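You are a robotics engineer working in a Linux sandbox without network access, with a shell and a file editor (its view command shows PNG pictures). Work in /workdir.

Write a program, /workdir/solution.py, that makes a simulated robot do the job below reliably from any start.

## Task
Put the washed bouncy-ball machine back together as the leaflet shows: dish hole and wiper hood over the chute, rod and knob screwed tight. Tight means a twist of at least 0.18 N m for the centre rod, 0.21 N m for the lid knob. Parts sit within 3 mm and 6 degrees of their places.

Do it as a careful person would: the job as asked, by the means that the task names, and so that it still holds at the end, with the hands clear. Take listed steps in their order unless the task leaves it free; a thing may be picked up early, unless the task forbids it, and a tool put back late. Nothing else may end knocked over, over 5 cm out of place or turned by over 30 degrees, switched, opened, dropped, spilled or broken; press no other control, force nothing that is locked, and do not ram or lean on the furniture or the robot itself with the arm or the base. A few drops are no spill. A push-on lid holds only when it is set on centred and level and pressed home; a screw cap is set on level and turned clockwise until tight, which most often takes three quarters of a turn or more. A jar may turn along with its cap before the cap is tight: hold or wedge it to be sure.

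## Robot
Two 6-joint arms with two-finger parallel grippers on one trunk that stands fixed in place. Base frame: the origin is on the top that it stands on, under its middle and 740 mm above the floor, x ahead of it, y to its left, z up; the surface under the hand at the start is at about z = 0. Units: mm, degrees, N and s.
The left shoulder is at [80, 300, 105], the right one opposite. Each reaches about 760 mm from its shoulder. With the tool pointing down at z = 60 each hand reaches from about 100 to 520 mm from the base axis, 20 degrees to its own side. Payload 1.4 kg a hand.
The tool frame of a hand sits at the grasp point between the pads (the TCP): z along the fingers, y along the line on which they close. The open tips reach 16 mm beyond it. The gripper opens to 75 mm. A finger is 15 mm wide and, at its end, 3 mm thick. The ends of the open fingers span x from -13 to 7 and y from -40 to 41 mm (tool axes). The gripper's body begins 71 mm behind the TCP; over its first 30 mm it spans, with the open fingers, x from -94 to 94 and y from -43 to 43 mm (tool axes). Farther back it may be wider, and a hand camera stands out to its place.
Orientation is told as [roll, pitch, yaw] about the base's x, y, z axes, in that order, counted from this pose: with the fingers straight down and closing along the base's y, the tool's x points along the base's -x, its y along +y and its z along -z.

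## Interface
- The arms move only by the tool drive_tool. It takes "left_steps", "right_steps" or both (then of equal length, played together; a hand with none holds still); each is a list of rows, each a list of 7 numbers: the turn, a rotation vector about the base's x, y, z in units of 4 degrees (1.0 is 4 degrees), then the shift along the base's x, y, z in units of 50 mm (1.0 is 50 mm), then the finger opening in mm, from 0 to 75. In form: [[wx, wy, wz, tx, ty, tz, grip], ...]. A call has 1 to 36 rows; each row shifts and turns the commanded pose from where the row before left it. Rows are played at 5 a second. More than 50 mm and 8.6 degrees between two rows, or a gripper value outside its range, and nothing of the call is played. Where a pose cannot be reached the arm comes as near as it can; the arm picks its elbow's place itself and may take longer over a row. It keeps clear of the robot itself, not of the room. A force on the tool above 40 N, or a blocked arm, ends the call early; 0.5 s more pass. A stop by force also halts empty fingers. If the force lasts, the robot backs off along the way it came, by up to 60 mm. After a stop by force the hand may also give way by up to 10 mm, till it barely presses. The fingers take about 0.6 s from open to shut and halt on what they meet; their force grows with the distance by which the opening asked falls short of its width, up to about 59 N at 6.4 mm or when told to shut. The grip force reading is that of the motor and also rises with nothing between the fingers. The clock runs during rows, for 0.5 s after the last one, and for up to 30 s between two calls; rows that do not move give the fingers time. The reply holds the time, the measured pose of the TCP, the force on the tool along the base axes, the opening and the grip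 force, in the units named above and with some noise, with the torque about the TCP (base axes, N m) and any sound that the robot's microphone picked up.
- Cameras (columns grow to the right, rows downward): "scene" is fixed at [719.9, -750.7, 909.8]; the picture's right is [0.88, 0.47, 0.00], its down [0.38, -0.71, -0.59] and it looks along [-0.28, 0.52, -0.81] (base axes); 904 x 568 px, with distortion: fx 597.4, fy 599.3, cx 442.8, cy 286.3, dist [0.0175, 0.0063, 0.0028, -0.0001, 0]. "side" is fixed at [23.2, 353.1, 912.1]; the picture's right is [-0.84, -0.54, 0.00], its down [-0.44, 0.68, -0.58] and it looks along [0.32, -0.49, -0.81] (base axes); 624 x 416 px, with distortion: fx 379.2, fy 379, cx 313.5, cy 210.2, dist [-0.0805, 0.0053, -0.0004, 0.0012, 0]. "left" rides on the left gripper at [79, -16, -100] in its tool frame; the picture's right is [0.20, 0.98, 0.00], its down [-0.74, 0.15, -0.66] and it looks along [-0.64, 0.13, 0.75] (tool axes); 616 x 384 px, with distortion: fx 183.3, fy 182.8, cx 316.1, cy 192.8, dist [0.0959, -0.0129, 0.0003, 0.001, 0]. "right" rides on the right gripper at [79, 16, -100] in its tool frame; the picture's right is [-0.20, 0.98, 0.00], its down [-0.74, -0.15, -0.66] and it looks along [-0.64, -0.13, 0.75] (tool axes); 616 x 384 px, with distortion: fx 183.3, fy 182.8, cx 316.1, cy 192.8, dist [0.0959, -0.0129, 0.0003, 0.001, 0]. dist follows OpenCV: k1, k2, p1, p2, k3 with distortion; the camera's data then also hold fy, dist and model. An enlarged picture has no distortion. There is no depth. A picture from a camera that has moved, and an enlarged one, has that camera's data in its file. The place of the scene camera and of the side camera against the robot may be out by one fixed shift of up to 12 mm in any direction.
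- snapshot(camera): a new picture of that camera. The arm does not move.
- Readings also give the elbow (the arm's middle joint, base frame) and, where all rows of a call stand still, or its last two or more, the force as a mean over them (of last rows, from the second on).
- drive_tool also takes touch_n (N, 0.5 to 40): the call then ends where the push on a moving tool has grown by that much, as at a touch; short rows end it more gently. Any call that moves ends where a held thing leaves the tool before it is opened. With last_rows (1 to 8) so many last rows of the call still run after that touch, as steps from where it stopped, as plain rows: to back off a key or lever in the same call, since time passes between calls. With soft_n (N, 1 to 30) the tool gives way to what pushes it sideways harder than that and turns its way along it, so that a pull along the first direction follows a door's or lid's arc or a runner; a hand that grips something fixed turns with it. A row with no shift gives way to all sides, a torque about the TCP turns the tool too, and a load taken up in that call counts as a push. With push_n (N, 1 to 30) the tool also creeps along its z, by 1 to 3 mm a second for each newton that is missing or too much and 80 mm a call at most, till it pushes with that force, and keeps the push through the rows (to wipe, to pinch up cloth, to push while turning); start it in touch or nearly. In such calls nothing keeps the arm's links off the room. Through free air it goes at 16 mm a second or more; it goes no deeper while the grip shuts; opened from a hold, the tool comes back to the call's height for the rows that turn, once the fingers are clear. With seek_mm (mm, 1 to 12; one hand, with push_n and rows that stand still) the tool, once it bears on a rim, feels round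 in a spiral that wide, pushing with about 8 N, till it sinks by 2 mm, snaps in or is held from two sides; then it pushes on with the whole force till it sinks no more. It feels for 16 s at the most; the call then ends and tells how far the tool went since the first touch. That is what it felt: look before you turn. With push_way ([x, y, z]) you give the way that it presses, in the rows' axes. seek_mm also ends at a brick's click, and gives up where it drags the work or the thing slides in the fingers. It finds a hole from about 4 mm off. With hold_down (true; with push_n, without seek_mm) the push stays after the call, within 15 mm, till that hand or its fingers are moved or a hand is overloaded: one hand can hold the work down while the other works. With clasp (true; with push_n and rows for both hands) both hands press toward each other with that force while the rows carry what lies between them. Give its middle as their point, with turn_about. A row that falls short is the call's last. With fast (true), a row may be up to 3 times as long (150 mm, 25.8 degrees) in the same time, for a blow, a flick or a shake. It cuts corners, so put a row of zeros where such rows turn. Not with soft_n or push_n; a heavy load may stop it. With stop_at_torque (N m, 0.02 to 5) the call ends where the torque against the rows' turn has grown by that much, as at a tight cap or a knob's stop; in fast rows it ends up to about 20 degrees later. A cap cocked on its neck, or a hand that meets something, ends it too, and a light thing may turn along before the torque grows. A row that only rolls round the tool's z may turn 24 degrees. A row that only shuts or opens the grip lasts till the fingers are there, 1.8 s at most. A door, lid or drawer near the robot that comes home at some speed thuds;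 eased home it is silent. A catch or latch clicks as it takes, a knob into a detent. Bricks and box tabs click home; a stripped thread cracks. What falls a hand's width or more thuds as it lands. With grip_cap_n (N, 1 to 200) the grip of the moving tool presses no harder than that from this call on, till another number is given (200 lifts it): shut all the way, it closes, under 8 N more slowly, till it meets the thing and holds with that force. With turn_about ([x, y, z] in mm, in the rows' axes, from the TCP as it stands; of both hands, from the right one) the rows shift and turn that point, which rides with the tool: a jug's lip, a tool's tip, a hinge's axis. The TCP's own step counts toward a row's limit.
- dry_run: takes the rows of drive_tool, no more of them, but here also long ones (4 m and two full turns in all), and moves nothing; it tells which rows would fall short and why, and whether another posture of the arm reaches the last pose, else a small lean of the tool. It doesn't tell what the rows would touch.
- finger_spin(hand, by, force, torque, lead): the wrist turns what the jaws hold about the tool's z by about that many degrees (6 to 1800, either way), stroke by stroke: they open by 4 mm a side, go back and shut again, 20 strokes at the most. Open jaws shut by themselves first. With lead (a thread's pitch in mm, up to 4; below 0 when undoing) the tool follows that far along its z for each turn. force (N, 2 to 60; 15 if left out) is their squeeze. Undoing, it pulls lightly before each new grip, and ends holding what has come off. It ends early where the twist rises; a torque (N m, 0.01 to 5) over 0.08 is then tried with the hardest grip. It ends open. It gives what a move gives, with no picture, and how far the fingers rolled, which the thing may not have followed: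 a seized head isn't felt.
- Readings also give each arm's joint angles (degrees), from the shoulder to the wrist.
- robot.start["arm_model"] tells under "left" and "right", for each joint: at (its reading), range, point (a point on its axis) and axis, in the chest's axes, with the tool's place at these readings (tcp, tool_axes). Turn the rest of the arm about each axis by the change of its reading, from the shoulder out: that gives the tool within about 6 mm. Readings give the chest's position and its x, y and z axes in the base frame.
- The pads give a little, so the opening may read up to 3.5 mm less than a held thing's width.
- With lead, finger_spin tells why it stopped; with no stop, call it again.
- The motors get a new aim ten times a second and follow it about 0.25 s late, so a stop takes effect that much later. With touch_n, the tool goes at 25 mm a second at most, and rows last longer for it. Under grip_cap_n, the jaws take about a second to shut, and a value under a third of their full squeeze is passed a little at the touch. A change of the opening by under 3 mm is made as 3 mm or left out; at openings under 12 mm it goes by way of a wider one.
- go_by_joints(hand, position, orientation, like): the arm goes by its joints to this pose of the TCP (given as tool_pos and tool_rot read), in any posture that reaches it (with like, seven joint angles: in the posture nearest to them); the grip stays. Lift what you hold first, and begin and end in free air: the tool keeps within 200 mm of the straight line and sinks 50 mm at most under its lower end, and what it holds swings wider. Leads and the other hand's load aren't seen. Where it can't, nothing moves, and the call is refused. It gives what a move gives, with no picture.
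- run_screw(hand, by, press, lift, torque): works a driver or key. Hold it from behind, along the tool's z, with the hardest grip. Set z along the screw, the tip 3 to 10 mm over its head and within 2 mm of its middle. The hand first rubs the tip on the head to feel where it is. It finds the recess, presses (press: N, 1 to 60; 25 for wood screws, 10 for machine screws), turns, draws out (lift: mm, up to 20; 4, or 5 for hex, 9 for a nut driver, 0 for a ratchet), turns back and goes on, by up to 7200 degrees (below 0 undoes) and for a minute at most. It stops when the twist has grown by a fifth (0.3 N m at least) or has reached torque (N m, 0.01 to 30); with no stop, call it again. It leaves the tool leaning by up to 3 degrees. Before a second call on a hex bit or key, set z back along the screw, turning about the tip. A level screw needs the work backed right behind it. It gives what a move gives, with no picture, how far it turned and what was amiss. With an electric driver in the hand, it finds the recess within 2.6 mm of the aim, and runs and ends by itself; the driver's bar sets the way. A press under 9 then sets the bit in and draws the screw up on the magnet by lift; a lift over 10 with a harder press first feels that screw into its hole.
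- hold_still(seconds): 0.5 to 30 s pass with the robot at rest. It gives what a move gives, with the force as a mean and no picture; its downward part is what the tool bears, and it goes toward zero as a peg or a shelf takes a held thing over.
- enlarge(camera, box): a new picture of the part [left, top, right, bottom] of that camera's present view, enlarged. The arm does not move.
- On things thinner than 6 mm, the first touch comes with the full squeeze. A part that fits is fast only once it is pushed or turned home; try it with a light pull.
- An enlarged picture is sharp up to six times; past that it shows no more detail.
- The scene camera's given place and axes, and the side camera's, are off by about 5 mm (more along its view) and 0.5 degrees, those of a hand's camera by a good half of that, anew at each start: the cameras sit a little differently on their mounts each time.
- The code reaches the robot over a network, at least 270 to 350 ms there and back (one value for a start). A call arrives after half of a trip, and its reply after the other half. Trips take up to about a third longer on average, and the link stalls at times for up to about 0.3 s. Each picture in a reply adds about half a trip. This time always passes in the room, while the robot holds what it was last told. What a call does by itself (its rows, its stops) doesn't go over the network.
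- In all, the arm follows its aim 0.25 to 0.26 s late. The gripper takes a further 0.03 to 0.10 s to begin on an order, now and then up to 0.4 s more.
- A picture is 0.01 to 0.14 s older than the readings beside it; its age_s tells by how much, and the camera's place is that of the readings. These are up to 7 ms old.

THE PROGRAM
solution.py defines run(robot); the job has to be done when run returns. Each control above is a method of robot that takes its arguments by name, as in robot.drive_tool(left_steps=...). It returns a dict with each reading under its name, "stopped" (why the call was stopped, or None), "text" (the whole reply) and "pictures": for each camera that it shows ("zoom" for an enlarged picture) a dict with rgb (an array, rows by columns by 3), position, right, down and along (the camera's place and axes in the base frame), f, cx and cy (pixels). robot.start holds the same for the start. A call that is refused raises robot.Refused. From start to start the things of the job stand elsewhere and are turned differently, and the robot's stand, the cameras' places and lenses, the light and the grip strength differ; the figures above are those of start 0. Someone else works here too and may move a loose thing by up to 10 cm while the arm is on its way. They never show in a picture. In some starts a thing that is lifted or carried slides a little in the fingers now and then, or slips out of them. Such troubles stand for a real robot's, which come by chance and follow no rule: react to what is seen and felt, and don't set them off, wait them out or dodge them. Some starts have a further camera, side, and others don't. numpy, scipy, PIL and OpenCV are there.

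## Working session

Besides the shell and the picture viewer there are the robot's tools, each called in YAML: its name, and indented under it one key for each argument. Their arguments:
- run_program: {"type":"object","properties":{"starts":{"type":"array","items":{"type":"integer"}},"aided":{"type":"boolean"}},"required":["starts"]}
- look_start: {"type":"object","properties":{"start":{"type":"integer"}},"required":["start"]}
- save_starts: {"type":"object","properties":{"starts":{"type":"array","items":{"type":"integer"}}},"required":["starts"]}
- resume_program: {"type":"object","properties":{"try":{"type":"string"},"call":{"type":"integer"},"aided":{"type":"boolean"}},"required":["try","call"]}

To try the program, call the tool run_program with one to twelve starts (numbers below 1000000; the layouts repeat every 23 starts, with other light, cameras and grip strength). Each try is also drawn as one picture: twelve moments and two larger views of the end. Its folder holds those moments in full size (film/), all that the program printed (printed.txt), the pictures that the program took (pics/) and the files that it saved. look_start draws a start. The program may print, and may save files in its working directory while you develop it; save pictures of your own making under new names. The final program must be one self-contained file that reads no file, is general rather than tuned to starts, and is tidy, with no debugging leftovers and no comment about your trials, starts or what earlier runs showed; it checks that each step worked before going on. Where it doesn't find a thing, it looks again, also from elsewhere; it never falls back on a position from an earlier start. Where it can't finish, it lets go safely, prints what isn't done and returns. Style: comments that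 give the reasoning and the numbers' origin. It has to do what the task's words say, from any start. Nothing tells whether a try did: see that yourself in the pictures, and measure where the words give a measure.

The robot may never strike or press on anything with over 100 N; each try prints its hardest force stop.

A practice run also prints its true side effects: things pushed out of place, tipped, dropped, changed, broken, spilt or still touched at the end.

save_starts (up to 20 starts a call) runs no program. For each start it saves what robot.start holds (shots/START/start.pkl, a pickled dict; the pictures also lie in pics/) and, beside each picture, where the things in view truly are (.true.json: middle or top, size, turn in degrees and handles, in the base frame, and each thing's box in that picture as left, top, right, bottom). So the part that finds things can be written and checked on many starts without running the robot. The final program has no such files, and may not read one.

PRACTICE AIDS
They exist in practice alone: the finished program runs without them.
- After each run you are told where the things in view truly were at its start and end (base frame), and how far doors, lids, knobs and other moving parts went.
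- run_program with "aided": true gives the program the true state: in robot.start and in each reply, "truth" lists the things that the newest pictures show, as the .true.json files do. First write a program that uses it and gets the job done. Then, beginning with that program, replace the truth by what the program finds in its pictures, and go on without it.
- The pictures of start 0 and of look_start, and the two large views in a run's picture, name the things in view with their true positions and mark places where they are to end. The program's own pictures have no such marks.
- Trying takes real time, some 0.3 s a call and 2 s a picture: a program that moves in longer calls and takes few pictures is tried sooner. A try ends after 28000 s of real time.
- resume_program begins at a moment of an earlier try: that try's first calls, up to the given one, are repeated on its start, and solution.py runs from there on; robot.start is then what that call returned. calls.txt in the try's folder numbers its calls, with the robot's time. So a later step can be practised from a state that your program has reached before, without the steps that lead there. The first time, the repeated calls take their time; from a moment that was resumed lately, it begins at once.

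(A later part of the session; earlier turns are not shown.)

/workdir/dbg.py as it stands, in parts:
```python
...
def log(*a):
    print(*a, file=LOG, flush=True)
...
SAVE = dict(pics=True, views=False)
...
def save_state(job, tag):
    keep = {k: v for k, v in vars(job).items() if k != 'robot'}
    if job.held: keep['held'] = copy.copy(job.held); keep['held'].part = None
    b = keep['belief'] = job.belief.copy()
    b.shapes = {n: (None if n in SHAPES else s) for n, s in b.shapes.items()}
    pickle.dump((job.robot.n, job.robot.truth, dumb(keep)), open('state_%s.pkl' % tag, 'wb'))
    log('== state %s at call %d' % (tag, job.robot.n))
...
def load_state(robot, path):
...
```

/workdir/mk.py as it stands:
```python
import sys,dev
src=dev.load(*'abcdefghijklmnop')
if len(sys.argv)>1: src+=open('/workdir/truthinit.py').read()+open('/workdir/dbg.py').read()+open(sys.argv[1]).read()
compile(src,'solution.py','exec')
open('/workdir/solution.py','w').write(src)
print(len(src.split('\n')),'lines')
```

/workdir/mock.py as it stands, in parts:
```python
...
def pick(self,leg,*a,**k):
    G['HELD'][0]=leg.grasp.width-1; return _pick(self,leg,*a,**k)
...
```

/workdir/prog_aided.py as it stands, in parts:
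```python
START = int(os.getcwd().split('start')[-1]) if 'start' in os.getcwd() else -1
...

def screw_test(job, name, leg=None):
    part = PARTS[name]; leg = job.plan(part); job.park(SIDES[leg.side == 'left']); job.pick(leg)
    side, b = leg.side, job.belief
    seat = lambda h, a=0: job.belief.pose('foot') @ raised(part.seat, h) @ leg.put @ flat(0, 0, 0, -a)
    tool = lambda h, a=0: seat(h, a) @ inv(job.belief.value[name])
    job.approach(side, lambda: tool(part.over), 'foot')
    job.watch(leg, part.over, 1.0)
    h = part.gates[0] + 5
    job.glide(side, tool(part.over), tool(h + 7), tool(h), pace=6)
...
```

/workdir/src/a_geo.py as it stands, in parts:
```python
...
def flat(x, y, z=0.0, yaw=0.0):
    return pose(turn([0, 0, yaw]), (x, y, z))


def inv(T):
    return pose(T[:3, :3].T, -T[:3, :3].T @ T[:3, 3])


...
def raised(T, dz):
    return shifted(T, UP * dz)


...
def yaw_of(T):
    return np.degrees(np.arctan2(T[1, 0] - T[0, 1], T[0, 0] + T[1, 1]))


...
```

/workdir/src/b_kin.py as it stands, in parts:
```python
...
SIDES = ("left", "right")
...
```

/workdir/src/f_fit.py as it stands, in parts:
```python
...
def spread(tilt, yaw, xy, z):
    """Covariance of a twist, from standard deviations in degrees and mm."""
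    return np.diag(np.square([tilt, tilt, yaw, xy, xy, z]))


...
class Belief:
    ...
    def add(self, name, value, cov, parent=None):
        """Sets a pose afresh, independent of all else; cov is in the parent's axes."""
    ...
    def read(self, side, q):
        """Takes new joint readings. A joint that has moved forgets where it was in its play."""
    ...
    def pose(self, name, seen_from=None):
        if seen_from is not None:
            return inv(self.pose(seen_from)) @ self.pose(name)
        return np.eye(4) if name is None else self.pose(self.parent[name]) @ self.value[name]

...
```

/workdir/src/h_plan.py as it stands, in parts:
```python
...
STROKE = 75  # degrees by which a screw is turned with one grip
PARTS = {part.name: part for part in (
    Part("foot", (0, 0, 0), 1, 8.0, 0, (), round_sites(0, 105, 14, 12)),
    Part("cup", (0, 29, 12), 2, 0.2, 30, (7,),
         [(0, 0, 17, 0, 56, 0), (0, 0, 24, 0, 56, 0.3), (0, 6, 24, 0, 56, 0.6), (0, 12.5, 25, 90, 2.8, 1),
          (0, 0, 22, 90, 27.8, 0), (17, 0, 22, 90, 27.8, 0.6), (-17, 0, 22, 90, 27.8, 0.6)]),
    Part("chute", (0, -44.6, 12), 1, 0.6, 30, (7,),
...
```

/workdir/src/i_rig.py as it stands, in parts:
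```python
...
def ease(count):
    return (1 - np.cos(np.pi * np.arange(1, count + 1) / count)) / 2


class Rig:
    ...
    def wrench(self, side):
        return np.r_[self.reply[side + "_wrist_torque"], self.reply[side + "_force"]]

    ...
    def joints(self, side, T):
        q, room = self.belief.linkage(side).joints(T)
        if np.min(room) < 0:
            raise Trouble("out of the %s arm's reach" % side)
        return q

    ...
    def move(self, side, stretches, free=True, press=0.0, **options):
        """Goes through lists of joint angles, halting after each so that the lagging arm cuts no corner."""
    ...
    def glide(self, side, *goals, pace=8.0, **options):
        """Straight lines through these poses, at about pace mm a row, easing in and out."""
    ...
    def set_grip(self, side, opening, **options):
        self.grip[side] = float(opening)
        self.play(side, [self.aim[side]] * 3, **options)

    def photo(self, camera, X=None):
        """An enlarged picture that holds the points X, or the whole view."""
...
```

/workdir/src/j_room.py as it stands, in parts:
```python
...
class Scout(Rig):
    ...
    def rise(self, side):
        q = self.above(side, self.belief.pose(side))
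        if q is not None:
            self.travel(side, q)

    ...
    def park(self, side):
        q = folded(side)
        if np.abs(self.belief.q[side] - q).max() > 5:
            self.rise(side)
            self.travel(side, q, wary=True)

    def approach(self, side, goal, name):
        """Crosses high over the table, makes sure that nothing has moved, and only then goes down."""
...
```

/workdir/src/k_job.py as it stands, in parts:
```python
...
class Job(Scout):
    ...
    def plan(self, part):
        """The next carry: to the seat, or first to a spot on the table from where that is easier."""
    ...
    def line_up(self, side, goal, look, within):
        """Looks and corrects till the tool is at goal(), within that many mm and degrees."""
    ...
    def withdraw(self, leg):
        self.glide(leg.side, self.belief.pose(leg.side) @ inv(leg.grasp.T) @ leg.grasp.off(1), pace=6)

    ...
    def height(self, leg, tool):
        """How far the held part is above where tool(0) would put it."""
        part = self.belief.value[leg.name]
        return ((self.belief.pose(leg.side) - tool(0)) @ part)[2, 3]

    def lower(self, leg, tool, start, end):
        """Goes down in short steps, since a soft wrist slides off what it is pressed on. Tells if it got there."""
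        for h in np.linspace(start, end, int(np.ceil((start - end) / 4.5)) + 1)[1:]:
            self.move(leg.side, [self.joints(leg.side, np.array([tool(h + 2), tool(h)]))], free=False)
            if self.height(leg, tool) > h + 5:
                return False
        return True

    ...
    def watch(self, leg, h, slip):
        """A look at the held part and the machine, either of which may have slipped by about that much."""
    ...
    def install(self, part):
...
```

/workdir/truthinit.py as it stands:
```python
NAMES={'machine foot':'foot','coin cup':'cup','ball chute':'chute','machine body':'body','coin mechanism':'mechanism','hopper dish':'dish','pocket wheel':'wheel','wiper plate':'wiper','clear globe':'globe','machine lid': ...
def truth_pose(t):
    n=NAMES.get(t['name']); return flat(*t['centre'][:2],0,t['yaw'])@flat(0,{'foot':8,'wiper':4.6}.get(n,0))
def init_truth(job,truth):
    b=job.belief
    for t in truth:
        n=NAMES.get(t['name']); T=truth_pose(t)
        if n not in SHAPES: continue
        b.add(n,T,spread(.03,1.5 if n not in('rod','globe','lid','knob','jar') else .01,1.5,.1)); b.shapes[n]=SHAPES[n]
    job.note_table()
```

run_program:
  starts: [23,24,25,26,27,28,29,30,31,32,33,34]
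  aided: true

```text
start 23: the program ran to its end; ended at 467 s after 262 calls; force stops 0; side effects: none; picture: runs/018_start23/film.png
truly, at the start (base frame, mm): machine foot middle [286.0, -188.0, 82.0], turned -118.0 degrees; coin cup middle [470.0, -169.0, 18.0], turned 143.0 degrees; ball chute middle [107.0, 50.0, 17.0], turned 13.0 degrees; machine body middle [481.0, 120.0, 50.0], turned 76.0 degrees; coin mechanism middle [367.0, -2.0, 27.0], turned 115.0 degrees; hopper dish middle [238.0, 179.0, 19.0], turned 71.0 degrees; pocket wheel middle [403.0, -331.0, 12.0], turned -37.0 degrees; wiper plate middle [510.0, -249.0, 12.0], turned -28.0 degrees; clear globe middle [682.0, -430.0, 50.0], turned -133.0 degrees; machine lid middle [516.0, -527.0, 16.0], turned -61.0 degrees; centre rod middle [643.0, -337.0, 58.0], turned -29.0 degrees; lid knob middle [579.0, -350.0, 10.0], turned -34.0 degrees; sealed jar of bouncy balls middle [346.0, 389.0, 61.0], turned -45.0 degrees
truly, at the end (base frame, mm): machine foot middle [285.0, -188.0, 82.0], turned -119.0 degrees; coin cup middle [470.0, -169.0, 18.0], turned 143.0 degrees; ball chute middle [107.0, 50.0, 17.0], turned 13.0 degrees; machine body middle [481.0, 120.0, 50.0], turned 76.0 degrees; coin mechanism middle [367.0, -2.0, 27.0], turned 115.0 degrees; hopper dish middle [238.0, 179.0, 19.0], turned 71.0 degrees; pocket wheel middle [403.0, -331.0, 12.0], turned -37.0 degrees; wiper plate middle [510.0, -249.0, 12.0], turned -28.0 degrees; clear globe middle [682.0, -430.0, 50.0], turned -133.0 degrees; machine lid middle [516.0, -527.0, 16.0], turned -61.0 degrees; centre rod middle [292.0, -192.0, 214.0], turned 95.0 degrees; lid knob middle [579.0, -350.0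, 10.0], turned -34.0 degrees; sealed jar of bouncy balls middle [346.0, 389.0, 61.0], turned -45.0 degrees

start 24: the program ran to its end; ended at 77 s after 74 calls; force stops 0; side effects: none; picture: runs/018_start24/film.png
truly, at the start (base frame, mm): machine foot middle [183.0, -46.0, 82.0], turned 152.0 degrees; coin cup middle [181.0, 278.0, 18.0], turned 7.0 degrees; ball chute middle [509.0, 77.0, 17.0], turned -22.0 degrees; machine body middle [602.0, 251.0, 50.0], turned 30.0 degrees; coin mechanism middle [375.0, 246.0, 27.0], turned 105.0 degrees; hopper dish middle [177.0, 418.0, 19.0], turned 88.0 degrees; pocket wheel middle [230.0, 140.0, 12.0], turned 91.0 degrees; wiper plate middle [385.0, -3.0, 12.0], turned 74.0 degrees; clear globe middle [427.0, -248.0, 50.0], turned -89.0 degrees; machine lid middle [243.0, -312.0, 16.0], turned -109.0 degrees; centre rod middle [365.0, -146.0, 58.0], turned -106.0 degrees; lid knob middle [356.0, 106.0, 10.0], turned 135.0 degrees; ball machine leaflet middle [656.0, -199.0, 133.0], turned -88.0 degrees; sealed jar of bouncy balls middle [670.0, 480.0, 61.0], turned -90.0 degrees
truly, at the end (base frame, mm): machine foot middle [183.0, -46.0, 82.0], turned 152.0 degrees; coin cup middle [181.0, 278.0, 18.0], turned 7.0 degrees; ball chute middle [509.0, 77.0, 17.0], turned -22.0 degrees; machine body middle [602.0, 251.0, 50.0], turned 30.0 degrees; coin mechanism middle [375.0, 246.0, 27.0], turned 105.0 degrees; hopper dish middle [177.0, 418.0, 19.0], turned 88.0 degrees; pocket wheel middle [230.0, 140.0, 12.0], turned 91.0 degrees; wiper plate middle [385.0, -3.0, 12.0], turned 74.0 degrees; clear globe middle [427.0, -248.0, 50.0], turned -89.0 degrees; machine lid middle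 [243.0, -312.0, 16.0], turned -109.0 degrees; centre rod middle [365.0, -146.0, 58.0], turned -106.0 degrees; lid knob middle [356.0, 106.0, 10.0], turned 135.0 degrees

start 25: the program ran to its end; ended at 77 s after 74 calls; force stops 0; side effects: none; picture: runs/018_start25/film.png
truly, at the start (base frame, mm): machine foot middle [273.0, -15.0, 82.0], turned -87.0 degrees; coin cup middle [490.0, 99.0, 18.0], turned 145.0 degrees; ball chute middle [96.0, 38.0, 17.0], turned -170.0 degrees; machine body middle [453.0, -37.0, 50.0], turned 20.0 degrees; coin mechanism middle [325.0, 120.0, 27.0], turned -83.0 degrees; hopper dish middle [481.0, 304.0, 19.0], turned 138.0 degrees; pocket wheel middle [57.0, -135.0, 12.0], turned -100.0 degrees; wiper plate middle [289.0, -215.0, 12.0], turned 85.0 degrees; clear globe middle [468.0, -377.0, 50.0], turned -83.0 degrees; machine lid middle [247.0, -363.0, 16.0], turned -98.0 degrees; centre rod middle [516.0, -277.0, 58.0], turned -99.0 degrees; lid knob middle [327.0, -120.0, 10.0], turned -88.0 degrees; ball machine leaflet middle [658.0, -251.0, 133.0], turned -92.0 degrees; sealed jar of bouncy balls middle [670.0, 380.0, 61.0], turned -90.0 degrees
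truly, at the end (base frame, mm): machine foot middle [273.0, -15.0, 82.0], turned -87.0 degrees; coin cup middle [490.0, 99.0, 18.0], turned 145.0 degrees; ball chute middle [96.0, 38.0, 17.0], turned -170.0 degrees; machine body middle [453.0, -37.0, 50.0], turned 20.0 degrees; coin mechanism middle [325.0, 120.0, 27.0], turned -83.0 degrees; hopper dish middle [481.0, 304.0, 19.0], turned 138.0 degrees; pocket wheel middle [57.0, -135.0, 12.0], turned -100.0 degrees; wiper plate middle [289.0, -215.0, 12.0], turned 85.0 degrees; clear globe middle [468.0, -377.0, 50.0], turned -83.0 degrees; machine lid middle [247.0, -363.0, 16.0], turned -98.0 degrees; centre rod middle [516.0, -277.0, 58.0], turned -99.0 degrees; lid knob middle [327.0, -120.0, 10.0], turned -88.0 degrees

start 26: the program ran to its end; ended at 77 s after 74 calls; force stops 0; side effects: none; picture: runs/018_start26/film.png
truly, at the start (base frame, mm): machine foot middle [380.0, 84.0, 82.0], turned 90.0 degrees; coin cup middle [149.0, 33.0, 18.0], turned 16.0 degrees; ball chute middle [162.0, 136.0, 17.0], turned -118.0 degrees; machine body middle [363.0, 371.0, 50.0], turned -124.0 degrees; coin mechanism middle [194.0, 309.0, 27.0], turned -30.0 degrees; hopper dish middle [160.0, 440.0, 19.0], turned -162.0 degrees; pocket wheel middle [254.0, -79.0, 12.0], turned -68.0 degrees; wiper plate middle [400.0, -217.0, 12.0], turned -84.0 degrees; clear globe middle [435.0, -406.0, 50.0], turned -87.0 degrees; machine lid middle [247.0, -278.0, 16.0], turned -162.0 degrees; centre rod middle [487.0, -138.0, 58.0], turned -72.0 degrees; lid knob middle [409.0, -96.0, 10.0], turned 152.0 degrees; ball machine leaflet middle [653.0, -186.0, 133.0], turned -88.0 degrees; sealed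 jar of bouncy balls middle [670.0, 480.0, 61.0], turned -90.0 degrees
truly, at the end (base frame, mm): machine foot middle [380.0, 84.0, 82.0], turned 90.0 degrees; coin cup middle [149.0, 33.0, 18.0], turned 16.0 degrees; ball chute middle [162.0, 136.0, 17.0], turned -118.0 degrees; machine body middle [363.0, 371.0, 50.0], turned -124.0 degrees; coin mechanism middle [194.0, 309.0, 27.0], turned -30.0 degrees; hopper dish middle [160.0, 440.0, 19.0], turned -162.0 degrees; pocket wheel middle [254.0, -79.0, 12.0], turned -68.0 degrees; wiper plate middle [400.0, -217.0, 12.0], turned -84.0 degrees; clear globe middle [435.0, -406.0, 50.0], turned -87.0 degrees; machine lid middle [247.0, -278.0, 16.0], turned -162.0 degrees; centre rod middle [487.0, -138.0, 58.0], turned -72.0 degrees

start 27: the program ran to its end; ended at 78 s after 74 calls; force stops 0; side effects: none; picture: runs/018_start27/film.png
truly, at the start (base frame, mm): machine foot middle [378.0, -178.0, 82.0], turned -178.0 degrees; coin cup middle [256.0, -84.0, 18.0], turned -62.0 degrees; ball chute middle [534.0, -189.0, 17.0], turned 0.0 degrees; machine body middle [470.0, 186.0, 50.0], turned 134.0 degrees; coin mechanism middle [218.0, -179.0, 27.0], turned -145.0 degrees; hopper dish middle [249.0, 68.0, 19.0], turned -128.0 degrees; pocket wheel middle [272.0, -367.0, 12.0], turned 170.0 degrees; wiper plate middle [396.0, -343.0, 12.0], turned -94.0 degrees; clear globe middle [475.0, -574.0, 50.0], turned 168.0 degrees; machine lid middle [95.0, -511.0, 16.0], turned -44.0 degrees; centre rod middle [450.0, -469.0, 58.0], turned -107.0 degrees; lid knob middle [442.0, -27.0, 10.0], turned -139.0 degrees; sealed jar of bouncy balls middle [670.0, 180.0, 61.0], turned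 -90.0 degrees; ball machine leaflet middle [662.0, -523.0, 133.0], turned -91.0 degrees; red tape gun middle [229.0, 654.0, 29.0], turned 10.0 degrees
truly, at the end (base frame, mm): machine foot middle [378.0, -178.0, 82.0], turned -178.0 degrees; coin cup middle [256.0, -84.0, 18.0], turned -62.0 degrees; ball chute middle [534.0, -189.0, 17.0], turned 0.0 degrees; machine body middle [470.0, 186.0, 50.0], turned 134.0 degrees; coin mechanism middle [218.0, -179.0, 27.0], turned -145.0 degrees; hopper dish middle [249.0, 68.0, 19.0], turned -128.0 degrees; pocket wheel middle [272.0, -367.0, 12.0], turned 170.0 degrees; wiper plate middle [396.0, -343.0, 12.0], turned -94.0 degrees; clear globe middle [475.0, -574.0, 50.0], turned 168.0 degrees; machine lid middle [95.0, -511.0, 16.0], turned -44.0 degrees; centre rod middle [450.0, -469.0, 58.0], turned -107.0 degrees; lid knob middle [442.0, -27.0, 10.0], turned -139.0 degrees; red tape gun middle [229.0, 654.0, 29.0], turned 10.0 degrees

start 28: the program ran to its end; ended at 486 s after 263 calls; force stops 0; side effects: none; picture: runs/018_start28/film.png
truly, at the start (base frame, mm): machine foot middle [298.0, -83.0, 82.0], turned -179.0 degrees; coin cup middle [180.0, -179.0, 18.0], turned -22.0 degrees; ball chute middle [437.0, 145.0, 17.0], turned -107.0 degrees; machine body middle [601.0, -53.0, 50.0], turned -131.0 degrees; coin mechanism middle [449.0, -106.0, 27.0], turned -130.0 degrees; hopper dish middle [182.0, 123.0, 19.0], turned 180.0 degrees; pocket wheel middle [222.0, -358.0, 12.0], turned -154.0 degrees; wiper plate middle [441.0, -219.0, 12.0], turned 159.0 degrees; clear globe middle [333.0, -604.0, 50.0], turned -156.0 degrees; machine lid middle [83.0, -545.0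, 16.0], turned 23.0 degrees; centre rod middle [482.0, -415.0, 58.0], turned -52.0 degrees; lid knob middle [505.0, -354.0, 10.0], turned 169.0 degrees; sealed jar of bouncy balls middle [670.0, 180.0, 61.0], turned -90.0 degrees; ball machine leaflet middle [657.0, -487.0, 133.0], turned -91.0 degrees; red tape gun middle [229.0, 654.0, 29.0], turned 10.0 degrees
truly, at the end (base frame, mm): machine foot middle [297.0, -83.0, 82.0], turned -179.0 degrees; coin cup middle [180.0, -179.0, 18.0], turned -22.0 degrees; ball chute middle [437.0, 145.0, 17.0], turned -107.0 degrees; machine body middle [601.0, -53.0, 50.0], turned -131.0 degrees; coin mechanism middle [449.0, -106.0, 27.0], turned -130.0 degrees; hopper dish middle [182.0, 123.0, 19.0], turned 180.0 degrees; pocket wheel middle [222.0, -358.0, 12.0], turned -154.0 degrees; wiper plate middle [441.0, -219.0, 12.0], turned 159.0 degrees; clear globe middle [333.0, -604.0, 50.0], turned -156.0 degrees; machine lid middle [83.0, -545.0, 16.0], turned 23.0 degrees; centre rod middle [298.0, -91.0, 214.0], turned 97.0 degrees; lid knob middle [505.0, -354.0, 10.0], turned 169.0 degrees; red tape gun middle [229.0, 654.0, 29.0], turned 10.0 degrees

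start 29: the program ran to its end; ended at 133 s after 97 calls; force stops 0; side effects: none; picture: runs/018_start29/film.png
truly, at the start (base frame, mm): machine foot middle [303.0, 58.0, 82.0], turned -87.0 degrees; coin cup middle [137.0, 122.0, 18.0], turned 174.0 degrees; ball chute middle [532.0, 310.0, 17.0], turned -105.0 degrees; machine body middle [306.0, 466.0, 50.0], turned -174.0 degrees; coin mechanism middle [514.0, -109.0, 27.0], turned -114.0 degrees; hopper dish middle [234.0, 300.0, 19.0], turned -179.0 degrees; pocket wheel middle [288.0, -110.0, 12.0], turned 57.0 degrees; wiper plate middle [420.0, -136.0, 12.0], turned -2.0 degrees; clear globe middle [429.0, -380.0, 50.0], turned 95.0 degrees; machine lid middle [255.0, -363.0, 16.0], turned -94.0 degrees; centre rod middle [392.0, -269.0, 58.0], turned -81.0 degrees; lid knob middle [438.0, 134.0, 10.0], turned -51.0 degrees; ball machine leaflet middle [654.0, -240.0, 133.0], turned -90.0 degrees; sealed jar of bouncy balls middle [670.0, 430.0, 61.0], turned -90.0 degrees
truly, at the end (base frame, mm): machine foot middle [303.0, 58.0, 82.0], turned -87.0 degrees; coin cup middle [137.0, 122.0, 18.0], turned 174.0 degrees; ball chute middle [532.0, 310.0, 17.0], turned -105.0 degrees; machine body middle [306.0, 466.0, 50.0], turned -174.0 degrees; coin mechanism middle [514.0, -109.0, 27.0], turned -114.0 degrees; hopper dish middle [234.0, 300.0, 19.0], turned -179.0 degrees; pocket wheel middle [288.0, -110.0, 12.0], turned 57.0 degrees; wiper plate middle [420.0, -136.0, 12.0], turned -2.0 degrees; clear globe middle [429.0, -380.0, 50.0], turned 95.0 degrees; machine lid middle [255.0, -363.0, 16.0], turned -94.0 degrees; centre rod middle [393.0, -269.0, 58.0],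 turned -81.0 degrees; lid knob middle [438.0, 134.0, 10.0], turned -51.0 degrees; ball machine leaflet middle [654.0, -240.0, 133.0], turned -90.0 degrees
ERR y: r = f(self, *a, **k)
             ~^^^^^^^^^^^^^^^
  File "solution.py", line 1409, in approach
    raise Moved("a part")
<run_path>.Moved: a part

start 30: the program ran to its end; ended at 77 s after 74 calls; force stops 0; side effects: none; picture: runs/018_start30/film.png
truly, at the start (base frame, mm): machine foot middle [305.0, 215.0, 82.0], turned -3.0 degrees; coin cup middle [366.0, 579.0, 18.0], turned 35.0 degrees; ball chute middle [342.0, 58.0, 17.0], turned 157.0 degrees; machine body middle [616.0, 289.0, 50.0], turned 179.0 degrees; coin mechanism middle [109.0, 149.0, 27.0], turned -77.0 degrees; hopper dish middle [289.0, 398.0, 19.0], turned 11.0 degrees; pocket wheel middle [151.0, 10.0, 12.0], turned 179.0 degrees; wiper plate middle [349.0, -75.0, 12.0], turned -12.0 degrees; clear globe middle [342.0, -262.0, 50.0], turned -22.0 degrees; machine lid middle [138.0, -164.0, 16.0], turned -176.0 degrees; centre rod middle [471.0, 21.0, 58.0], turned -65.0 degrees; lid knob middle [481.0, 72.0, 10.0], turned 104.0 degrees; ball machine leaflet middle [642.0, -107.0, 133.0], turned -93.0 degrees; sealed jar of bouncy balls middle [670.0, 580.0, 61.0], turned -90.0 degrees
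truly, at the end (base frame, mm): machine foot middle [305.0, 215.0, 82.0], turned -3.0 degrees; coin cup middle [366.0, 579.0, 18.0], turned 35.0 degrees; ball chute middle [342.0, 58.0, 17.0], turned 157.0 degrees; machine body middle [616.0, 289.0, 50.0], turned 179.0 degrees; coin mechanism middle [109.0, 149.0, 27.0], turned -77.0 degrees; hopper dish middle [289.0, 398.0, 19.0], turned 11.0 degrees; pocket wheel middle [151.0, 10.0, 12.0], turned 179.0 degrees; wiper plate middle [349.0, -75.0, 12.0], turned -12.0 degrees; clear globe middle [342.0, -262.0, 50.0], turned -22.0 degrees; machine lid middle [138.0, -164.0, 16.0], turned -176.0 degrees; centre rod middle [471.0, 21.0, 58.0], turned -65.0 degrees; lid knob middle [481.0, 72.0, 10.0], turned 104.0 degrees

start 31: the program ran to its end; ended at 83 s after 74 calls; force stops 0; side effects: none; picture: runs/018_start31/film.png
truly, at the start (base frame, mm): machine foot middle [300.0, -160.0, 82.0], turned 76.0 degrees; coin cup middle [155.0, -79.0, 18.0], turned 95.0 degrees; ball chute middle [547.0, -32.0, 17.0], turned -100.0 degrees; machine body middle [360.0, 65.0, 50.0], turned -133.0 degrees; coin mechanism middle [491.0, 142.0, 27.0], turned -71.0 degrees; hopper dish middle [157.0, 56.0, 19.0], turned 29.0 degrees; pocket wheel middle [317.0, -365.0, 12.0], turned 116.0 degrees; wiper plate middle [538.0, -137.0, 12.0], turned 109.0 degrees; clear globe middle [389.0, -597.0, 50.0], turned -167.0 degrees; machine lid middle [122.0, -500.0, 16.0], turned 86.0 degrees; centre rod middle [427.0, -387.0, 58.0], turned -106.0 degrees; lid knob middle [450.0, -164.0, 10.0], turned 2.0 degrees; ball machine leaflet middle [624.0, -399.0, 133.0], turned -90.0 degrees; sealed jar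 of bouncy balls middle [670.0, 280.0, 61.0], turned -90.0 degrees
truly, at the end (base frame, mm): machine foot middle [300.0, -160.0, 82.0], turned 76.0 degrees; coin cup middle [155.0, -79.0, 18.0], turned 95.0 degrees; ball chute middle [547.0, -32.0, 17.0], turned -100.0 degrees; machine body middle [360.0, 65.0, 50.0], turned -133.0 degrees; coin mechanism middle [491.0, 142.0, 27.0], turned -71.0 degrees; hopper dish middle [157.0, 56.0, 19.0], turned 29.0 degrees; pocket wheel middle [317.0, -365.0, 12.0], turned 116.0 degrees; wiper plate middle [538.0, -137.0, 12.0], turned 109.0 degrees; clear globe middle [389.0, -597.0, 50.0], turned -167.0 degrees; machine lid middle [122.0, -500.0, 16.0], turned 86.0 degrees; centre rod middle [427.0, -387.0, 58.0], turned -106.0 degrees; lid knob middle [450.0, -164.0, 10.0], turned 2.0 degrees

start 32: the program ran to its end; ended at 83 s after 74 calls; force stops 0; side effects: none; picture: runs/018_start32/film.png
truly, at the start (base frame, mm): machine foot middle [311.0, 57.0, 82.0], turned -96.0 degrees; coin cup middle [250.0, 354.0, 18.0], turned 73.0 degrees; ball chute middle [210.0, 189.0, 17.0], turned -10.0 degrees; machine body middle [547.0, 163.0, 50.0], turned -147.0 degrees; coin mechanism middle [307.0, 217.0, 27.0], turned -136.0 degrees; hopper dish middle [469.0, 432.0, 19.0], turned -47.0 degrees; pocket wheel middle [113.0, -120.0, 12.0], turned 163.0 degrees; wiper plate middle [285.0, -95.0, 12.0], turned 90.0 degrees; clear globe middle [410.0, -247.0, 50.0], turned -5.0 degrees; machine lid middle [240.0, -322.0, 16.0], turned 96.0 degrees; centre rod middle [493.0, -126.0, 58.0], turned -73.0 degrees; lid knob middle [511.0, -177.0, 10.0], turned -72.0 degrees; ball machine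 leaflet middle [656.0, -186.0, 133.0], turned -93.0 degrees; sealed jar of bouncy balls middle [670.0, 480.0, 61.0], turned -90.0 degrees
truly, at the end (base frame, mm): machine foot middle [311.0, 57.0, 82.0], turned -96.0 degrees; coin cup middle [250.0, 354.0, 18.0], turned 73.0 degrees; ball chute middle [210.0, 189.0, 17.0], turned -10.0 degrees; machine body middle [547.0, 163.0, 50.0], turned -147.0 degrees; coin mechanism middle [307.0, 217.0, 27.0], turned -136.0 degrees; hopper dish middle [469.0, 432.0, 19.0], turned -47.0 degrees; pocket wheel middle [113.0, -120.0, 12.0], turned 163.0 degrees; wiper plate middle [285.0, -95.0, 12.0], turned 90.0 degrees; clear globe middle [410.0, -247.0, 50.0], turned -5.0 degrees; machine lid middle [240.0, -322.0, 16.0], turned 96.0 degrees; centre rod middle [493.0, -126.0, 58.0], turned -73.0 degrees; lid knob middle [511.0, -177.0, 10.0], turned -72.0 degrees

start 33: the program ran to its end; ended at 486 s after 261 calls; force stops 0; side effects: none; picture: runs/018_start33/film.png
truly, at the start (base frame, mm): machine foot middle [308.0, -35.0, 82.0], turned -91.0 degrees; coin cup middle [128.0, -79.0, 18.0], turned 149.0 degrees; ball chute middle [187.0, 82.0, 17.0], turned 68.0 degrees; machine body middle [433.0, 383.0, 50.0], turned -151.0 degrees; coin mechanism middle [387.0, -160.0, 27.0], turned 29.0 degrees; hopper dish middle [256.0, 315.0, 19.0], turned 65.0 degrees; pocket wheel middle [200.0, -202.0, 12.0], turned 61.0 degrees; wiper plate middle [458.0, -57.0, 12.0], turned -101.0 degrees; clear globe middle [380.0, -345.0, 50.0], turned -97.0 degrees; machine lid middle [202.0, -371.0, 16.0], turned 152.0 degrees; centre rod middle [398.0, -229.0, 58.0], turned -90.0 degrees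; lid knob middle [522.0, 52.0, 10.0], turned -74.0 degrees; ball machine leaflet middle [651.0, -257.0, 133.0], turned -87.0 degrees; sealed jar of bouncy balls middle [670.0, 380.0, 61.0], turned -90.0 degrees
truly, at the end (base frame, mm): machine foot middle [308.0, -35.0, 82.0], turned -91.0 degrees; coin cup middle [128.0, -79.0, 18.0], turned 149.0 degrees; ball chute middle [187.0, 82.0, 17.0], turned 68.0 degrees; machine body middle [433.0, 383.0, 50.0], turned -151.0 degrees; coin mechanism middle [387.0, -160.0, 27.0], turned 29.0 degrees; hopper dish middle [256.0, 315.0, 19.0], turned 65.0 degrees; pocket wheel middle [200.0, -202.0, 12.0], turned 61.0 degrees; wiper plate middle [458.0, -57.0, 12.0], turned -101.0 degrees; clear globe middle [380.0, -345.0, 50.0], turned -97.0 degrees; machine lid middle [202.0, -371.0, 16.0], turned 152.0 degrees; centre rod middle [316.0, -35.0, 214.0], turned 39.0 degrees; lid knob middle [522.0, 52.0, 10.0], turned -74.0 degrees; ball machine leaflet middle [651.0, -257.0, 133.0], turned -87.0 degrees

start 34: the program ran to its end; ended at 77 s after 74 calls; force stops 0; side effects: none; picture: runs/018_start34/film.png
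truly, at the start (base frame, mm): machine foot middle [312.0, -179.0, 82.0], turned 20.0 degrees; coin cup middle [139.0, -109.0, 18.0], turned 62.0 degrees; ball chute middle [336.0, 70.0, 17.0], turned 14.0 degrees; machine body middle [490.0, 75.0, 50.0], turned -130.0 degrees; coin mechanism middle [529.0, -101.0, 27.0], turned 2.0 degrees; hopper dish middle [154.0, 110.0, 19.0], turned 61.0 degrees; pocket wheel middle [258.0, -413.0, 12.0], turned -96.0 degrees; wiper plate middle [457.0, -612.0, 12.0], turned 83.0 degrees; clear globe middle [329.0, -643.0, 50.0], turned -6.0 degrees; machine lid middle [147.0, -572.0, 16.0], turned 88.0 degrees; centre rod middle [461.0, -492.0, 58.0], turned -110.0 degrees; lid knob middle [387.0, -356.0, 10.0], turned -178.0 degrees; sealed jar of bouncy balls middle [670.0, 180.0, 61.0], turned -90.0 degrees; ball machine leaflet middle [657.0, -502.0, 133.0], turned -90.0 degrees; red tape gun middle [229.0, 654.0, 29.0], turned 10.0 degrees
truly, at the end (base frame, mm): machine foot middle [312.0, -179.0, 82.0], turned 20.0 degrees; coin cup middle [139.0, -109.0, 18.0], turned 62.0 degrees; ball chute middle [336.0, 70.0, 17.0], turned 14.0 degrees; machine body middle [490.0, 75.0, 50.0], turned -130.0 degrees; coin mechanism middle [529.0, -101.0, 27.0], turned 2.0 degrees; hopper dish middle [154.0, 110.0, 19.0], turned 61.0 degrees; pocket wheel middle [258.0, -413.0, 12.0], turned -96.0 degrees; wiper plate middle [457.0, -612.0, 12.0], turned 83.0 degrees; clear globe middle [329.0, -643.0, 50.0], turned -6.0 degrees; machine lid middle [147.0, -572.0, 16.0], turned 88.0 degrees; centre rod middle [461.0, -492.0, 58.0], turned -110.0 degrees; lid knob middle [387.0, -356.0, 10.0], turned -178.0 degrees; red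 tape gun middle [229.0, 654.0, 29.0], turned 10.0 degrees
```

```bash
cd /workdir; grep -v "^  #.* n1[0-9] " runs/018_start23/log.txt | sed -n '8,75p' | cut -c1-210; grep TRUTH runs/018_start28/log.txt runs/018_start33/log.txt | cut -d: -f2- | head -40; tail -22 runs/018_start29/log.txt | head -12 | cut -c1-250
```

```text
  #82 t98 driv l n21  [152.2, 392.2, 359.0] F [0.5, -0.8, 1.3] M [-0.03, -0.02, 0.02] w 75.0  
 see #83 right 0.1s righ 0.76/294  
 see #85 right 1.8s glob 0.73/838 err[ 1.7 -1.5  0.1] yaw-0.0 tilt0.1/0.0; whee 0.88/628; lid 0.78/592; cup 0.85/470; rod 0.86/256; wipe 0.85/442; knob 0.66/158; foot? 0.00/0; chut? 0.00/0; body? 0.00/0; mech? 
 see #87 right 1.4s glob 0.63/1000 err[ 1.7 -1.6  0.1] yaw-0.0 tilt0.1/0.0; whee 0.88/628; cup 0.79/456; rod 0.87/253; jar 0.48/531; wipe 0.82/450; body 0.84/536; foot 0.77/472; dish 0.71/480; lid 0.85/292; mec
  #88 t116 driv r n21  [151.8, -392.6, 359.3] F [0.6, -0.2, 0.3] M [-0.03, 0.01, -0.04] w 75.0  
== state start at call 88
>> plan #88 rod
   leg right lean 44 low 25 w 8 to seat
>> pick #88 rod
>> approach #88 right  rod
  #89 t122 driv r n28  [560.8, -311.0, 162.7] F [-2.4, -0.7, 0.1] M [-0.03, 0.04, 0.0] w 26.2  
 see #90 right 0.1s rod 0.85/255 err[ 1.7 -1.6 -0.4] yaw0.0 tilt0.0/0.0 
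 see #91 right 0.2s  
  #92 t126 driv r n8  [601.1, -308.8, 64.9] F [2.5, -0.4, -0.5] M [0.03, -0.01, -0.03] w 26.2  
 see #93 right 0.1s rod 0.85/245 err[ 1.7 -1.6 -0.4] yaw0.0 tilt0.0/0.0 
 see #95 right 0.1s rod 0.82/248 err[ 1.7 -1.6 -0.4] yaw0.0 tilt0.1/0.0 
 see #97 right 0.2s rod 0.68/247 err[ 1.7 -1.7 -0.4] yaw0.0 tilt0.1/0.0 
 see #99 right 0.2s rod 0.75/245 err[ 1.7 -1.7 -0.4] yaw-0.0 tilt0.1/0.0 
  #100 t140 driv r n3  [639.9, -335.3, 49.6] F [0.1, 1.2, 1.3] M [0.02, 0.03, -0.01] w 6.8  
 see #102 right 0.3s rod 0.72/157 err[ 1.7 -1.6  1.1] yaw0.3 tilt1.4/1.0 
>> approach #102 right  foot
  #103 t147 driv r n9  [639.2, -335.9, 177.7] F [0.6, -0.2, -1.2] M [0.0, 0.03, 0.04] w 6.8  
  #104 t156 driv r n36  [288.7, -222.9, 267.9] F [-1.0, -2.0, -4.2] M [0.04, -0.08, 0.05] w 6.8  
  #105 t158 driv r n6  [257.9, -214.1, 244.4] F [0.2, 0.4, -0.6] M [0.0, -0.03, -0.02] w 6.8  
 see #106 right 0.2s foot 0.78/423 TRUE [ 33.  -21.   48.5] yaw -1 tilt 9 (#106) BELIEF [ 38.7 -25.9  49.   -0.6  -5.   -7.2]
 see #107 right 0.7s jar 0.45/501 
  #108 t162 driv r n6  [293.0, -195.0, 235.4] F [1.1, 0.0, 0.8] M [-0.02, 0.0, 0.01] w 6.8  
 see #109 right 0.5s rod 0.70/169; foot 0.79/75 TRUE [ 2.5  0.1 38.5] yaw -1 tilt 1 (#109) BELIEF [ 5.1 -0.3 40.8  4.4 -0.3  0.4]
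 see #111 right 0.3s rod 0.73/182; foot 0.78/65 TRUE [-2.8 -2.7 14.5] yaw -5 tilt 1 (#111) BELIEF [ 0.3 -3.5 16.2 -1.5 -0.7 -0.1]
 see #113 right 0.2s rod 0.74/175; foot 0.75/71 TRUE [-4.2 -0.1 14.5] yaw -4 tilt 0 (#113) BELIEF [-1.5 -0.5 16.3 -0.2 -0.1  0.1]
 see #115 right 0.3s rod 0.64/174; foot 0.75/73 TRUE [-2.9  1.8 16.5] yaw -3 tilt 0 (#115) BELIEF [-0.4  1.  17.9 -0.5 -0.1  0.3]
== state rod_over at call 115
  #116 t176 driv r n3  [296.2, -191.3, 209.9] F [1.3, 0.9, -0.5] M [-0.01, 0.05, -0.03] w 6.8  
  #117 t177 driv r n3  [296.7, -190.6, 208.8] F [0.3, 0.1, 1.2] M [-0.08, 0.1, -0.02] w 6.8  
  #118 t179 driv r n3  [295.9, -190.5, 208.8] F [-0.1, 0.3, 4.4] M [-0.1, 0.09, -0.06] w 6.8  
lower False 12.319405191584716
 see #119 right 0.1s rod 0.77/175; foot 0.81/59 TRUE [-3.3  0.4 11.5] yaw -3 tilt 1 (#119) BELIEF [-1.3  1.2 12.5  0.   1.   1.5]
== state rod_on at call 119
  #120 t181 driv r n6  [295.5, -189.1, 210.9] F [1.7, -1.4, 2.1] M [0.04, 0.02, 0.06] w 6.8  
  #121 t183 driv r n6  [291.8, -189.3, 208.2] F [1.1, -2.8, -4.8] M [0.09, 0.07, 0.13] w 6.8  
  #122 t185 driv r n6  [290.8, -187.6, 208.9] F [2.8, -2.1, -0.2] M [-0.03, 0.35, 0.06] w 6.8  
  #123 t187 driv r n6  [290.8, -185.6, 209.1] F [1.6, -1.6, 1.3] M [0.07, 0.27, 0.08] w 6.8  
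  #124 t189 driv r n6  [290.7, -183.7, 208.3] F [2.2, -2.7, -0.9] M [0.27, 0.24, 0.03] w 6.8  
 see #125 right 0.1s righ 0.81/177  
   TRUTH [292.0, -192.0, 217.0] -16.0 0 {'foot_top_z': [159.0, 275.0], 'n': 125} [285.0, -188.0, 82.0] -118.0 tool yaw 74.3
  #126 t191 driv r n3  [290.8, -183.9, 208.6] F [3.0, -3.5, 0.4] M [0.24, 0.44, 0.14] w 6.8  
  #127 t193 driv r n3  [290.0, -182.6, 208.4] F [1.1, 0.9, 1.1] M [-0.1, 0.05, -0.01] w 25.9  
  #129 t199 driv r n3  [295.2, -190.3, 203.4] F [-0.6, 1.3, -0.3] M [-0.04, -0.1, -0.04] w 7.0  
  #130 t202 driv r n6  [294.3, -188.6, 205.2] F [1.2, -0.5, 2.0] M [0.04, -0.15, 0.06] w 7.0  
  #131 t204 driv r n6  [294.0, -187.7, 207.2] F [1.3, -0.7, 3.0] M [0.02, 0.06, 0.09] w 7.0  
  #132 t206 driv r n6  [293.3, -186.8, 207.8] F [0.6, -3.4, -1.0] M [0.04, 0.18, 0.16] w 7.0  
  #133 t208 driv r n6  [293.0, -185.7, 207.8] F [1.4, -2.4, 1.1] M [0.02, 0.08, 0.05] w 7.0  
  #134 t210 driv r n6  [293.4, -184.6, 207.2] F [0.0, -1.7, -1.0] M [0.08, -0.17, 0.04] w 6.9  
 see #135 right 0.0s righ 0.80/175  
   TRUTH [292.0, -192.0, 217.0] -91.0 0 {'foot_top_z': [159.0, 275.0], 'n': 135} [285.0, -188.0, 82.0] -118.0 tool yaw 74.4
  #136 t212 driv r n3  [293.5, -184.8, 207.6] F [0.8, -3.2, -0.2] M [0.06, -0.12, 0.03] w 6.9  
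  #137 t213 driv r n3  [293.3, -183.6, 207.6] F [-0.8, -1.4, -1.4] M [-0.03, -0.1, -0.03] w 25.9  
  #139 t219 driv r n3  [295.3, -190.6, 203.8] F [-1.7, 1.3, -0.1] M [-0.01, -0.15, -0.04] w 7.0  
  #140 t221 driv r n6  [294.3, -188.8, 205.5] F [5.1, -1.2, 4.9] M [-0.03, 0.11, 0.1] w 7.0  
  #141 t224 driv r n6  [294.2, -187.8, 207.3] F [0.8, -0.6, 2.5] M [0.06, -0.13, 0.04] w 7.0  
  #142 t226 driv r n6  [293.4, -186.7, 208.3] F [0.8, -2.2, 0.9] M [-0.06, 0.08, 0.06] w 7.0  
  #143 t228 driv r n6  [293.0, -185.4, 208.3] F [1.1, -1.7, -0.3] M [0.09, -0.05, 0.08] w 7.0  
  #144 t230 driv r n6  [293.1, -184.7, 207.6] F [1.0, -1.8, 0.7] M [-0.02, 0.03, 0.04] w 7.0  
 see #145 right 0.1s righ 0.77/175  
   TRUTH [292.0, -192.0, 217.0] -165.0 0 {'foot_top_z': [159.0, 274.0], 'n': 145} [285.0, -188.0, 82.0] -118.0 tool yaw 75.0
  #146 t232 driv r n3  [293.4, -184.9, 207.9] F [0.1, -2.2, -0.2] M [0.11, -0.12, 0.01] w 7.0  
  #147 t233 driv r n3  [292.3, -183.7, 207.2] F [0.6, 0.4, 0.1] M [-0.03, 0.01, -0.02] w 26.0  
  #149 t240 driv r n3  [295.2, -190.5, 202.6] F [-0.6, 1.1, 0.3] M [-0.11, 0.0, -0.08] w 7.0  
   TRUTH [298.0, -91.0, 217.0] -26.0 0 {'foot_top_z': [159.0, 275.0], 'n': 126} [297.0, -83.0, 82.0] -179.0 tool yaw 90.5
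   TRUTH [298.0, -91.0, 217.0] -100.0 0 {'foot_top_z': [159.0, 274.0], 'n': 136} [297.0, -83.0, 82.0] -179.0 tool yaw 90.2
   TRUTH [298.0, -91.0, 217.0] -173.0 0 {'foot_top_z': [159.0, 274.0], 'n': 146} [297.0, -83.0, 82.0] -179.0 tool yaw 90.3
   TRUTH [298.0, -91.0, 216.0] 113.0 0 {'foot_top_z': [159.0, 274.0], 'n': 156} [297.0, -83.0, 82.0] -179.0 tool yaw 90.2
   TRUTH [298.0, -91.0, 216.0] 40.0 0 {'foot_top_z': [158.0, 274.0], 'n': 166} [297.0, -83.0, 82.0] -179.0 tool yaw 90.2
   TRUTH [298.0, -91.0, 216.0] -34.0 0 {'foot_top_z': [158.0, 274.0], 'n': 176} [297.0, -83.0, 82.0] -179.0 tool yaw 90.4
   TRUTH [298.0, -91.0, 216.0] -109.0 0 {'foot_top_z': [158.0, 273.0], 'n': 186} [297.0, -83.0, 82.0] -179.0 tool yaw 90.3
   TRUTH [298.0, -91.0, 216.0] 177.0 0 {'foot_top_z': [158.0, 273.0], 'n': 196} [297.0, -83.0, 82.0] -179.0 tool yaw 90.4
   TRUTH [298.0, -91.0, 215.0] 103.0 0 {'foot_top_z': [158.0, 273.0], 'n': 206} [297.0, -83.0, 82.0] -179.0 tool yaw 90.0
   TRUTH [298.0, -91.0, 215.0] 30.0 0 {'foot_top_z': [157.0, 273.0], 'n': 216} [297.0, -83.0, 82.0] -179.0 tool yaw 90.0
   TRUTH [298.0, -91.0, 215.0] -43.0 0 {'foot_top_z': [157.0, 273.0], 'n': 226} [297.0, -83.0, 82.0] -179.0 tool yaw 90.2
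   TRUTH [298.0, -91.0, 215.0] -116.0 0 {'foot_top_z': [157.0, 272.0], 'n': 236} [297.0, -83.0, 82.0] -179.0 tool yaw 90.3
   TRUTH [298.0, -91.0, 215.0] 171.0 0 {'foot_top_z': [157.0, 272.0], 'n': 246} [297.0, -83.0, 82.0] -179.0 tool yaw 89.9
   TRUTH [298.0, -91.0, 214.0] 98.0 0 {'foot_top_z': [157.0, 272.0], 'n': 256} [297.0, -83.0, 82.0] -179.0 tool yaw 90.5
   TRUTH [316.0, -35.0, 217.0] -81.0 0 {'foot_top_z': [159.0, 275.0], 'n': 124} [308.0, -35.0, 82.0] -91.0 tool yaw 102.1
   TRUTH [316.0, -35.0, 217.0] -155.0 0 {'foot_top_z': [159.0, 274.0], 'n': 134} [308.0, -35.0, 82.0] -91.0 tool yaw 103.0
   TRUTH [316.0, -35.0, 217.0] 131.0 0 {'foot_top_z': [159.0, 274.0], 'n': 144} [308.0, -35.0, 82.0] -91.0 tool yaw 103.3
   TRUTH [316.0, -35.0, 216.0] 58.0 0 {'foot_top_z': [159.0, 274.0], 'n': 154} [308.0, -35.0, 82.0] -91.0 tool yaw 102.9
   TRUTH [316.0, -35.0, 216.0] -15.0 0 {'foot_top_z': [158.0, 274.0], 'n': 164} [308.0, -35.0, 82.0] -91.0 tool yaw 102.9
   TRUTH [316.0, -35.0, 216.0] -88.0 0 {'foot_top_z': [158.0, 274.0], 'n': 174} [308.0, -35.0, 82.0] -91.0 tool yaw 102.9
   TRUTH [316.0, -35.0, 216.0] -161.0 0 {'foot_top_z': [158.0, 273.0], 'n': 184} [308.0, -35.0, 82.0] -91.0 tool yaw 102.8
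   TRUTH [316.0, -35.0, 216.0] 125.0 0 {'foot_top_z': [158.0, 273.0], 'n': 194} [308.0, -35.0, 82.0] -91.0 tool yaw 103.0
   TRUTH [316.0, -35.0, 215.0] 50.0 0 {'foot_top_z': [158.0, 273.0], 'n': 204} [308.0, -35.0, 82.0] -91.0 tool yaw 102.8
   TRUTH [316.0, -35.0, 215.0] -26.0 0 {'foot_top_z': [157.0, 273.0], 'n': 214} [308.0, -35.0, 82.0] -91.0 tool yaw 102.4
   TRUTH [316.0, -35.0, 215.0] -99.0 0 {'foot_top_z': [157.0, 273.0], 'n': 224} [308.0, -35.0, 82.0] -91.0 tool yaw 103.3
   TRUTH [315.0, -35.0, 215.0] -173.0 0 {'foot_top_z': [157.0, 272.0], 'n': 234} [308.0, -35.0, 82.0] -91.0 tool yaw 103.1
   TRUTH [316.0, -35.0, 215.0] 113.0 0 {'foot_top_z': [157.0, 272.0], 'n': 244} [308.0, -35.0, 82.0] -91.0 tool yaw 103.0
   TRUTH [316.0, -35.0, 214.0] 39.0 0 {'foot_top_z': [157.0, 272.0], 'n': 254} [308.0, -35.0, 82.0] -91.0 tool yaw 102.8
>> FIND(truth) globe
   moved by [-0.16 12.02]
!! TROUBLE in approach: Moved('a part')
Traceback (most recent call last):
  File "solution.py", line 1850, in run
    return screw_test(job, 'rod')
  File "solution.py", line 1806, in screw_test
    part = PARTS[name]; leg = job.plan(part); job.park(SIDES[leg.side == 'left']); job.pick(leg)
                                                                                   ~~~~~~~~^^^^^
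  File "solution.py", line 1712, in g
    try: r = f(self, *a, **k)
             ~^^^^^^^^^^^^^^^
```

```bash
cd /workdir; grep "== state" runs/017_start16/log.txt | tail -1; grep "== state" runs/018_start33/log.txt
python3 - <<'E'
s=open('prog_aided.py').read()
head=s[:s.index('def screw_test')]
open('prog_head.py','w').write(head)
open('prog_screw.py','w').write(head+'''
def screw_on(job, leg):
    part, name, side = leg.part, leg.name, leg.side
    seat = lambda h, a=0: job.belief.pose('foot') @ raised(part.seat, h) @ leg.put @ flat(0, 0, 0, -a)
    tool = lambda h, a=0: seat(h, a) @ inv(job.belief.value[name])
    def report():
        job.photo(side); t, f = job.robot.truth[name], job.robot.truth['foot']
        log('   TRUTH', t['centre'], t['yaw'], t['tilt'], t['foot_top_z'], f['centre'], f['yaw'], 'tool yaw %.1f' % yaw_of(job.belief.pose(side) @ job.belief.value[name]))
    for stroke in range(60):
        h = max(0, 6.5 - stroke * STROKE / 360)
        stopped = job.move(side, [job.joints(side, np.array([tool(h, x) for x in STROKE * ease(22)]))], free=False, press=part.weight + 2, stop_at_torque=0.2)
        if stopped or stroke % 5 == 0: report()
        a = -yaw_of(inv(seat(0)) @ job.belief.pose(name))
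        if stopped:
            log('STOP at stroke', stroke, a)
            if stroke > 3 and a < 50:
                for x in np.arange(a + 3, min(a + 45, STROKE + 5), 3):
                    job.move(side, [job.joints(side, np.array([tool(h, x - 1.5), tool(h, x)]))], free=False, press=part.weight + 1)
                    log('     aim %.1f' % x); report()
                    if job.wrench(side)[2] > LIMIT: break
                if job.wrench(side)[2] > 0.2: break
        job.set_grip(side, leg.grasp.wide)
        job.move(side, [job.joints(side, np.array([tool(h, x) for x in a * (1 - ease(18))]))], free=False, press=part.weight)
        job.set_grip(side, 0)
    job.move(side, [job.joints(side, np.array([job.belief.pose(side)] * 2))], free=False, press=part.weight)
    job.belief.add(name, part.seat, spread(.3, .01, .3, 1), 'foot'); job.machine.append(name)
    job.set_grip(side, leg.grasp.wide); job.held = None
    job.withdraw(leg); report()

def screw_test(job, name):
    part = PARTS[name]; leg = job.plan(part); job.park(SIDES[leg.side == 'left']); job.pick(leg)
    side, b = leg.side, job.belief
    seat = lambda h, a=0: job.belief.pose('foot') @ raised(part.seat, h) @ leg.put @ flat(0, 0, 0, -a)
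    tool = lambda h, a=0: seat(h, a) @ inv(job.belief.value[name])
    job.approach(side, lambda: tool(part.over), 'foot')
    job.watch(leg, part.over, 1.0)
    h = part.gates[0] + 5
    job.glide(side, tool(part.over), tool(h + 7), tool(h), pace=6)
    job.line_up(side, lambda: tool(h), lambda: job.watch(leg, h, 0.3), 0.7)
    save_state(job, name + '_over')
    log('lower', job.lower(leg, tool, h, -3), job.height(leg, tool))
    job.watch(leg, 0, 0.5)
    screw_on(job, leg)

LIMIT = 1.3 if START == 23 else 0.5
def run(robot):
    SAVE['views'] = True
    job = load_state(robot, {23: '/workdir/runs/018_start23/state_rod_on.pkl', 16: '/workdir/runs/017_start16/state_wiper.pkl'}[START])
    try:
        if START == 23:
            return screw_on(job, job.held)
        screw_test(job, 'rod')
        job.rise(job.held.side if job.held else 'right'); save_state(job, 'rod')
        for name in ('globe', 'lid'):
            job.install(PARTS[name]); save_state(job, name)
        screw_test(job, 'knob')
    except Exception:
        log(traceback.format_exc()); print('ERR', traceback.format_exc()[-150:])
''')
E
python3 mk.py prog_screw.py
```

```text
== state wiper at call 381
== state start at call 88
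== state rod_over at call 114
== state rod_on at call 118
1863 lines
```

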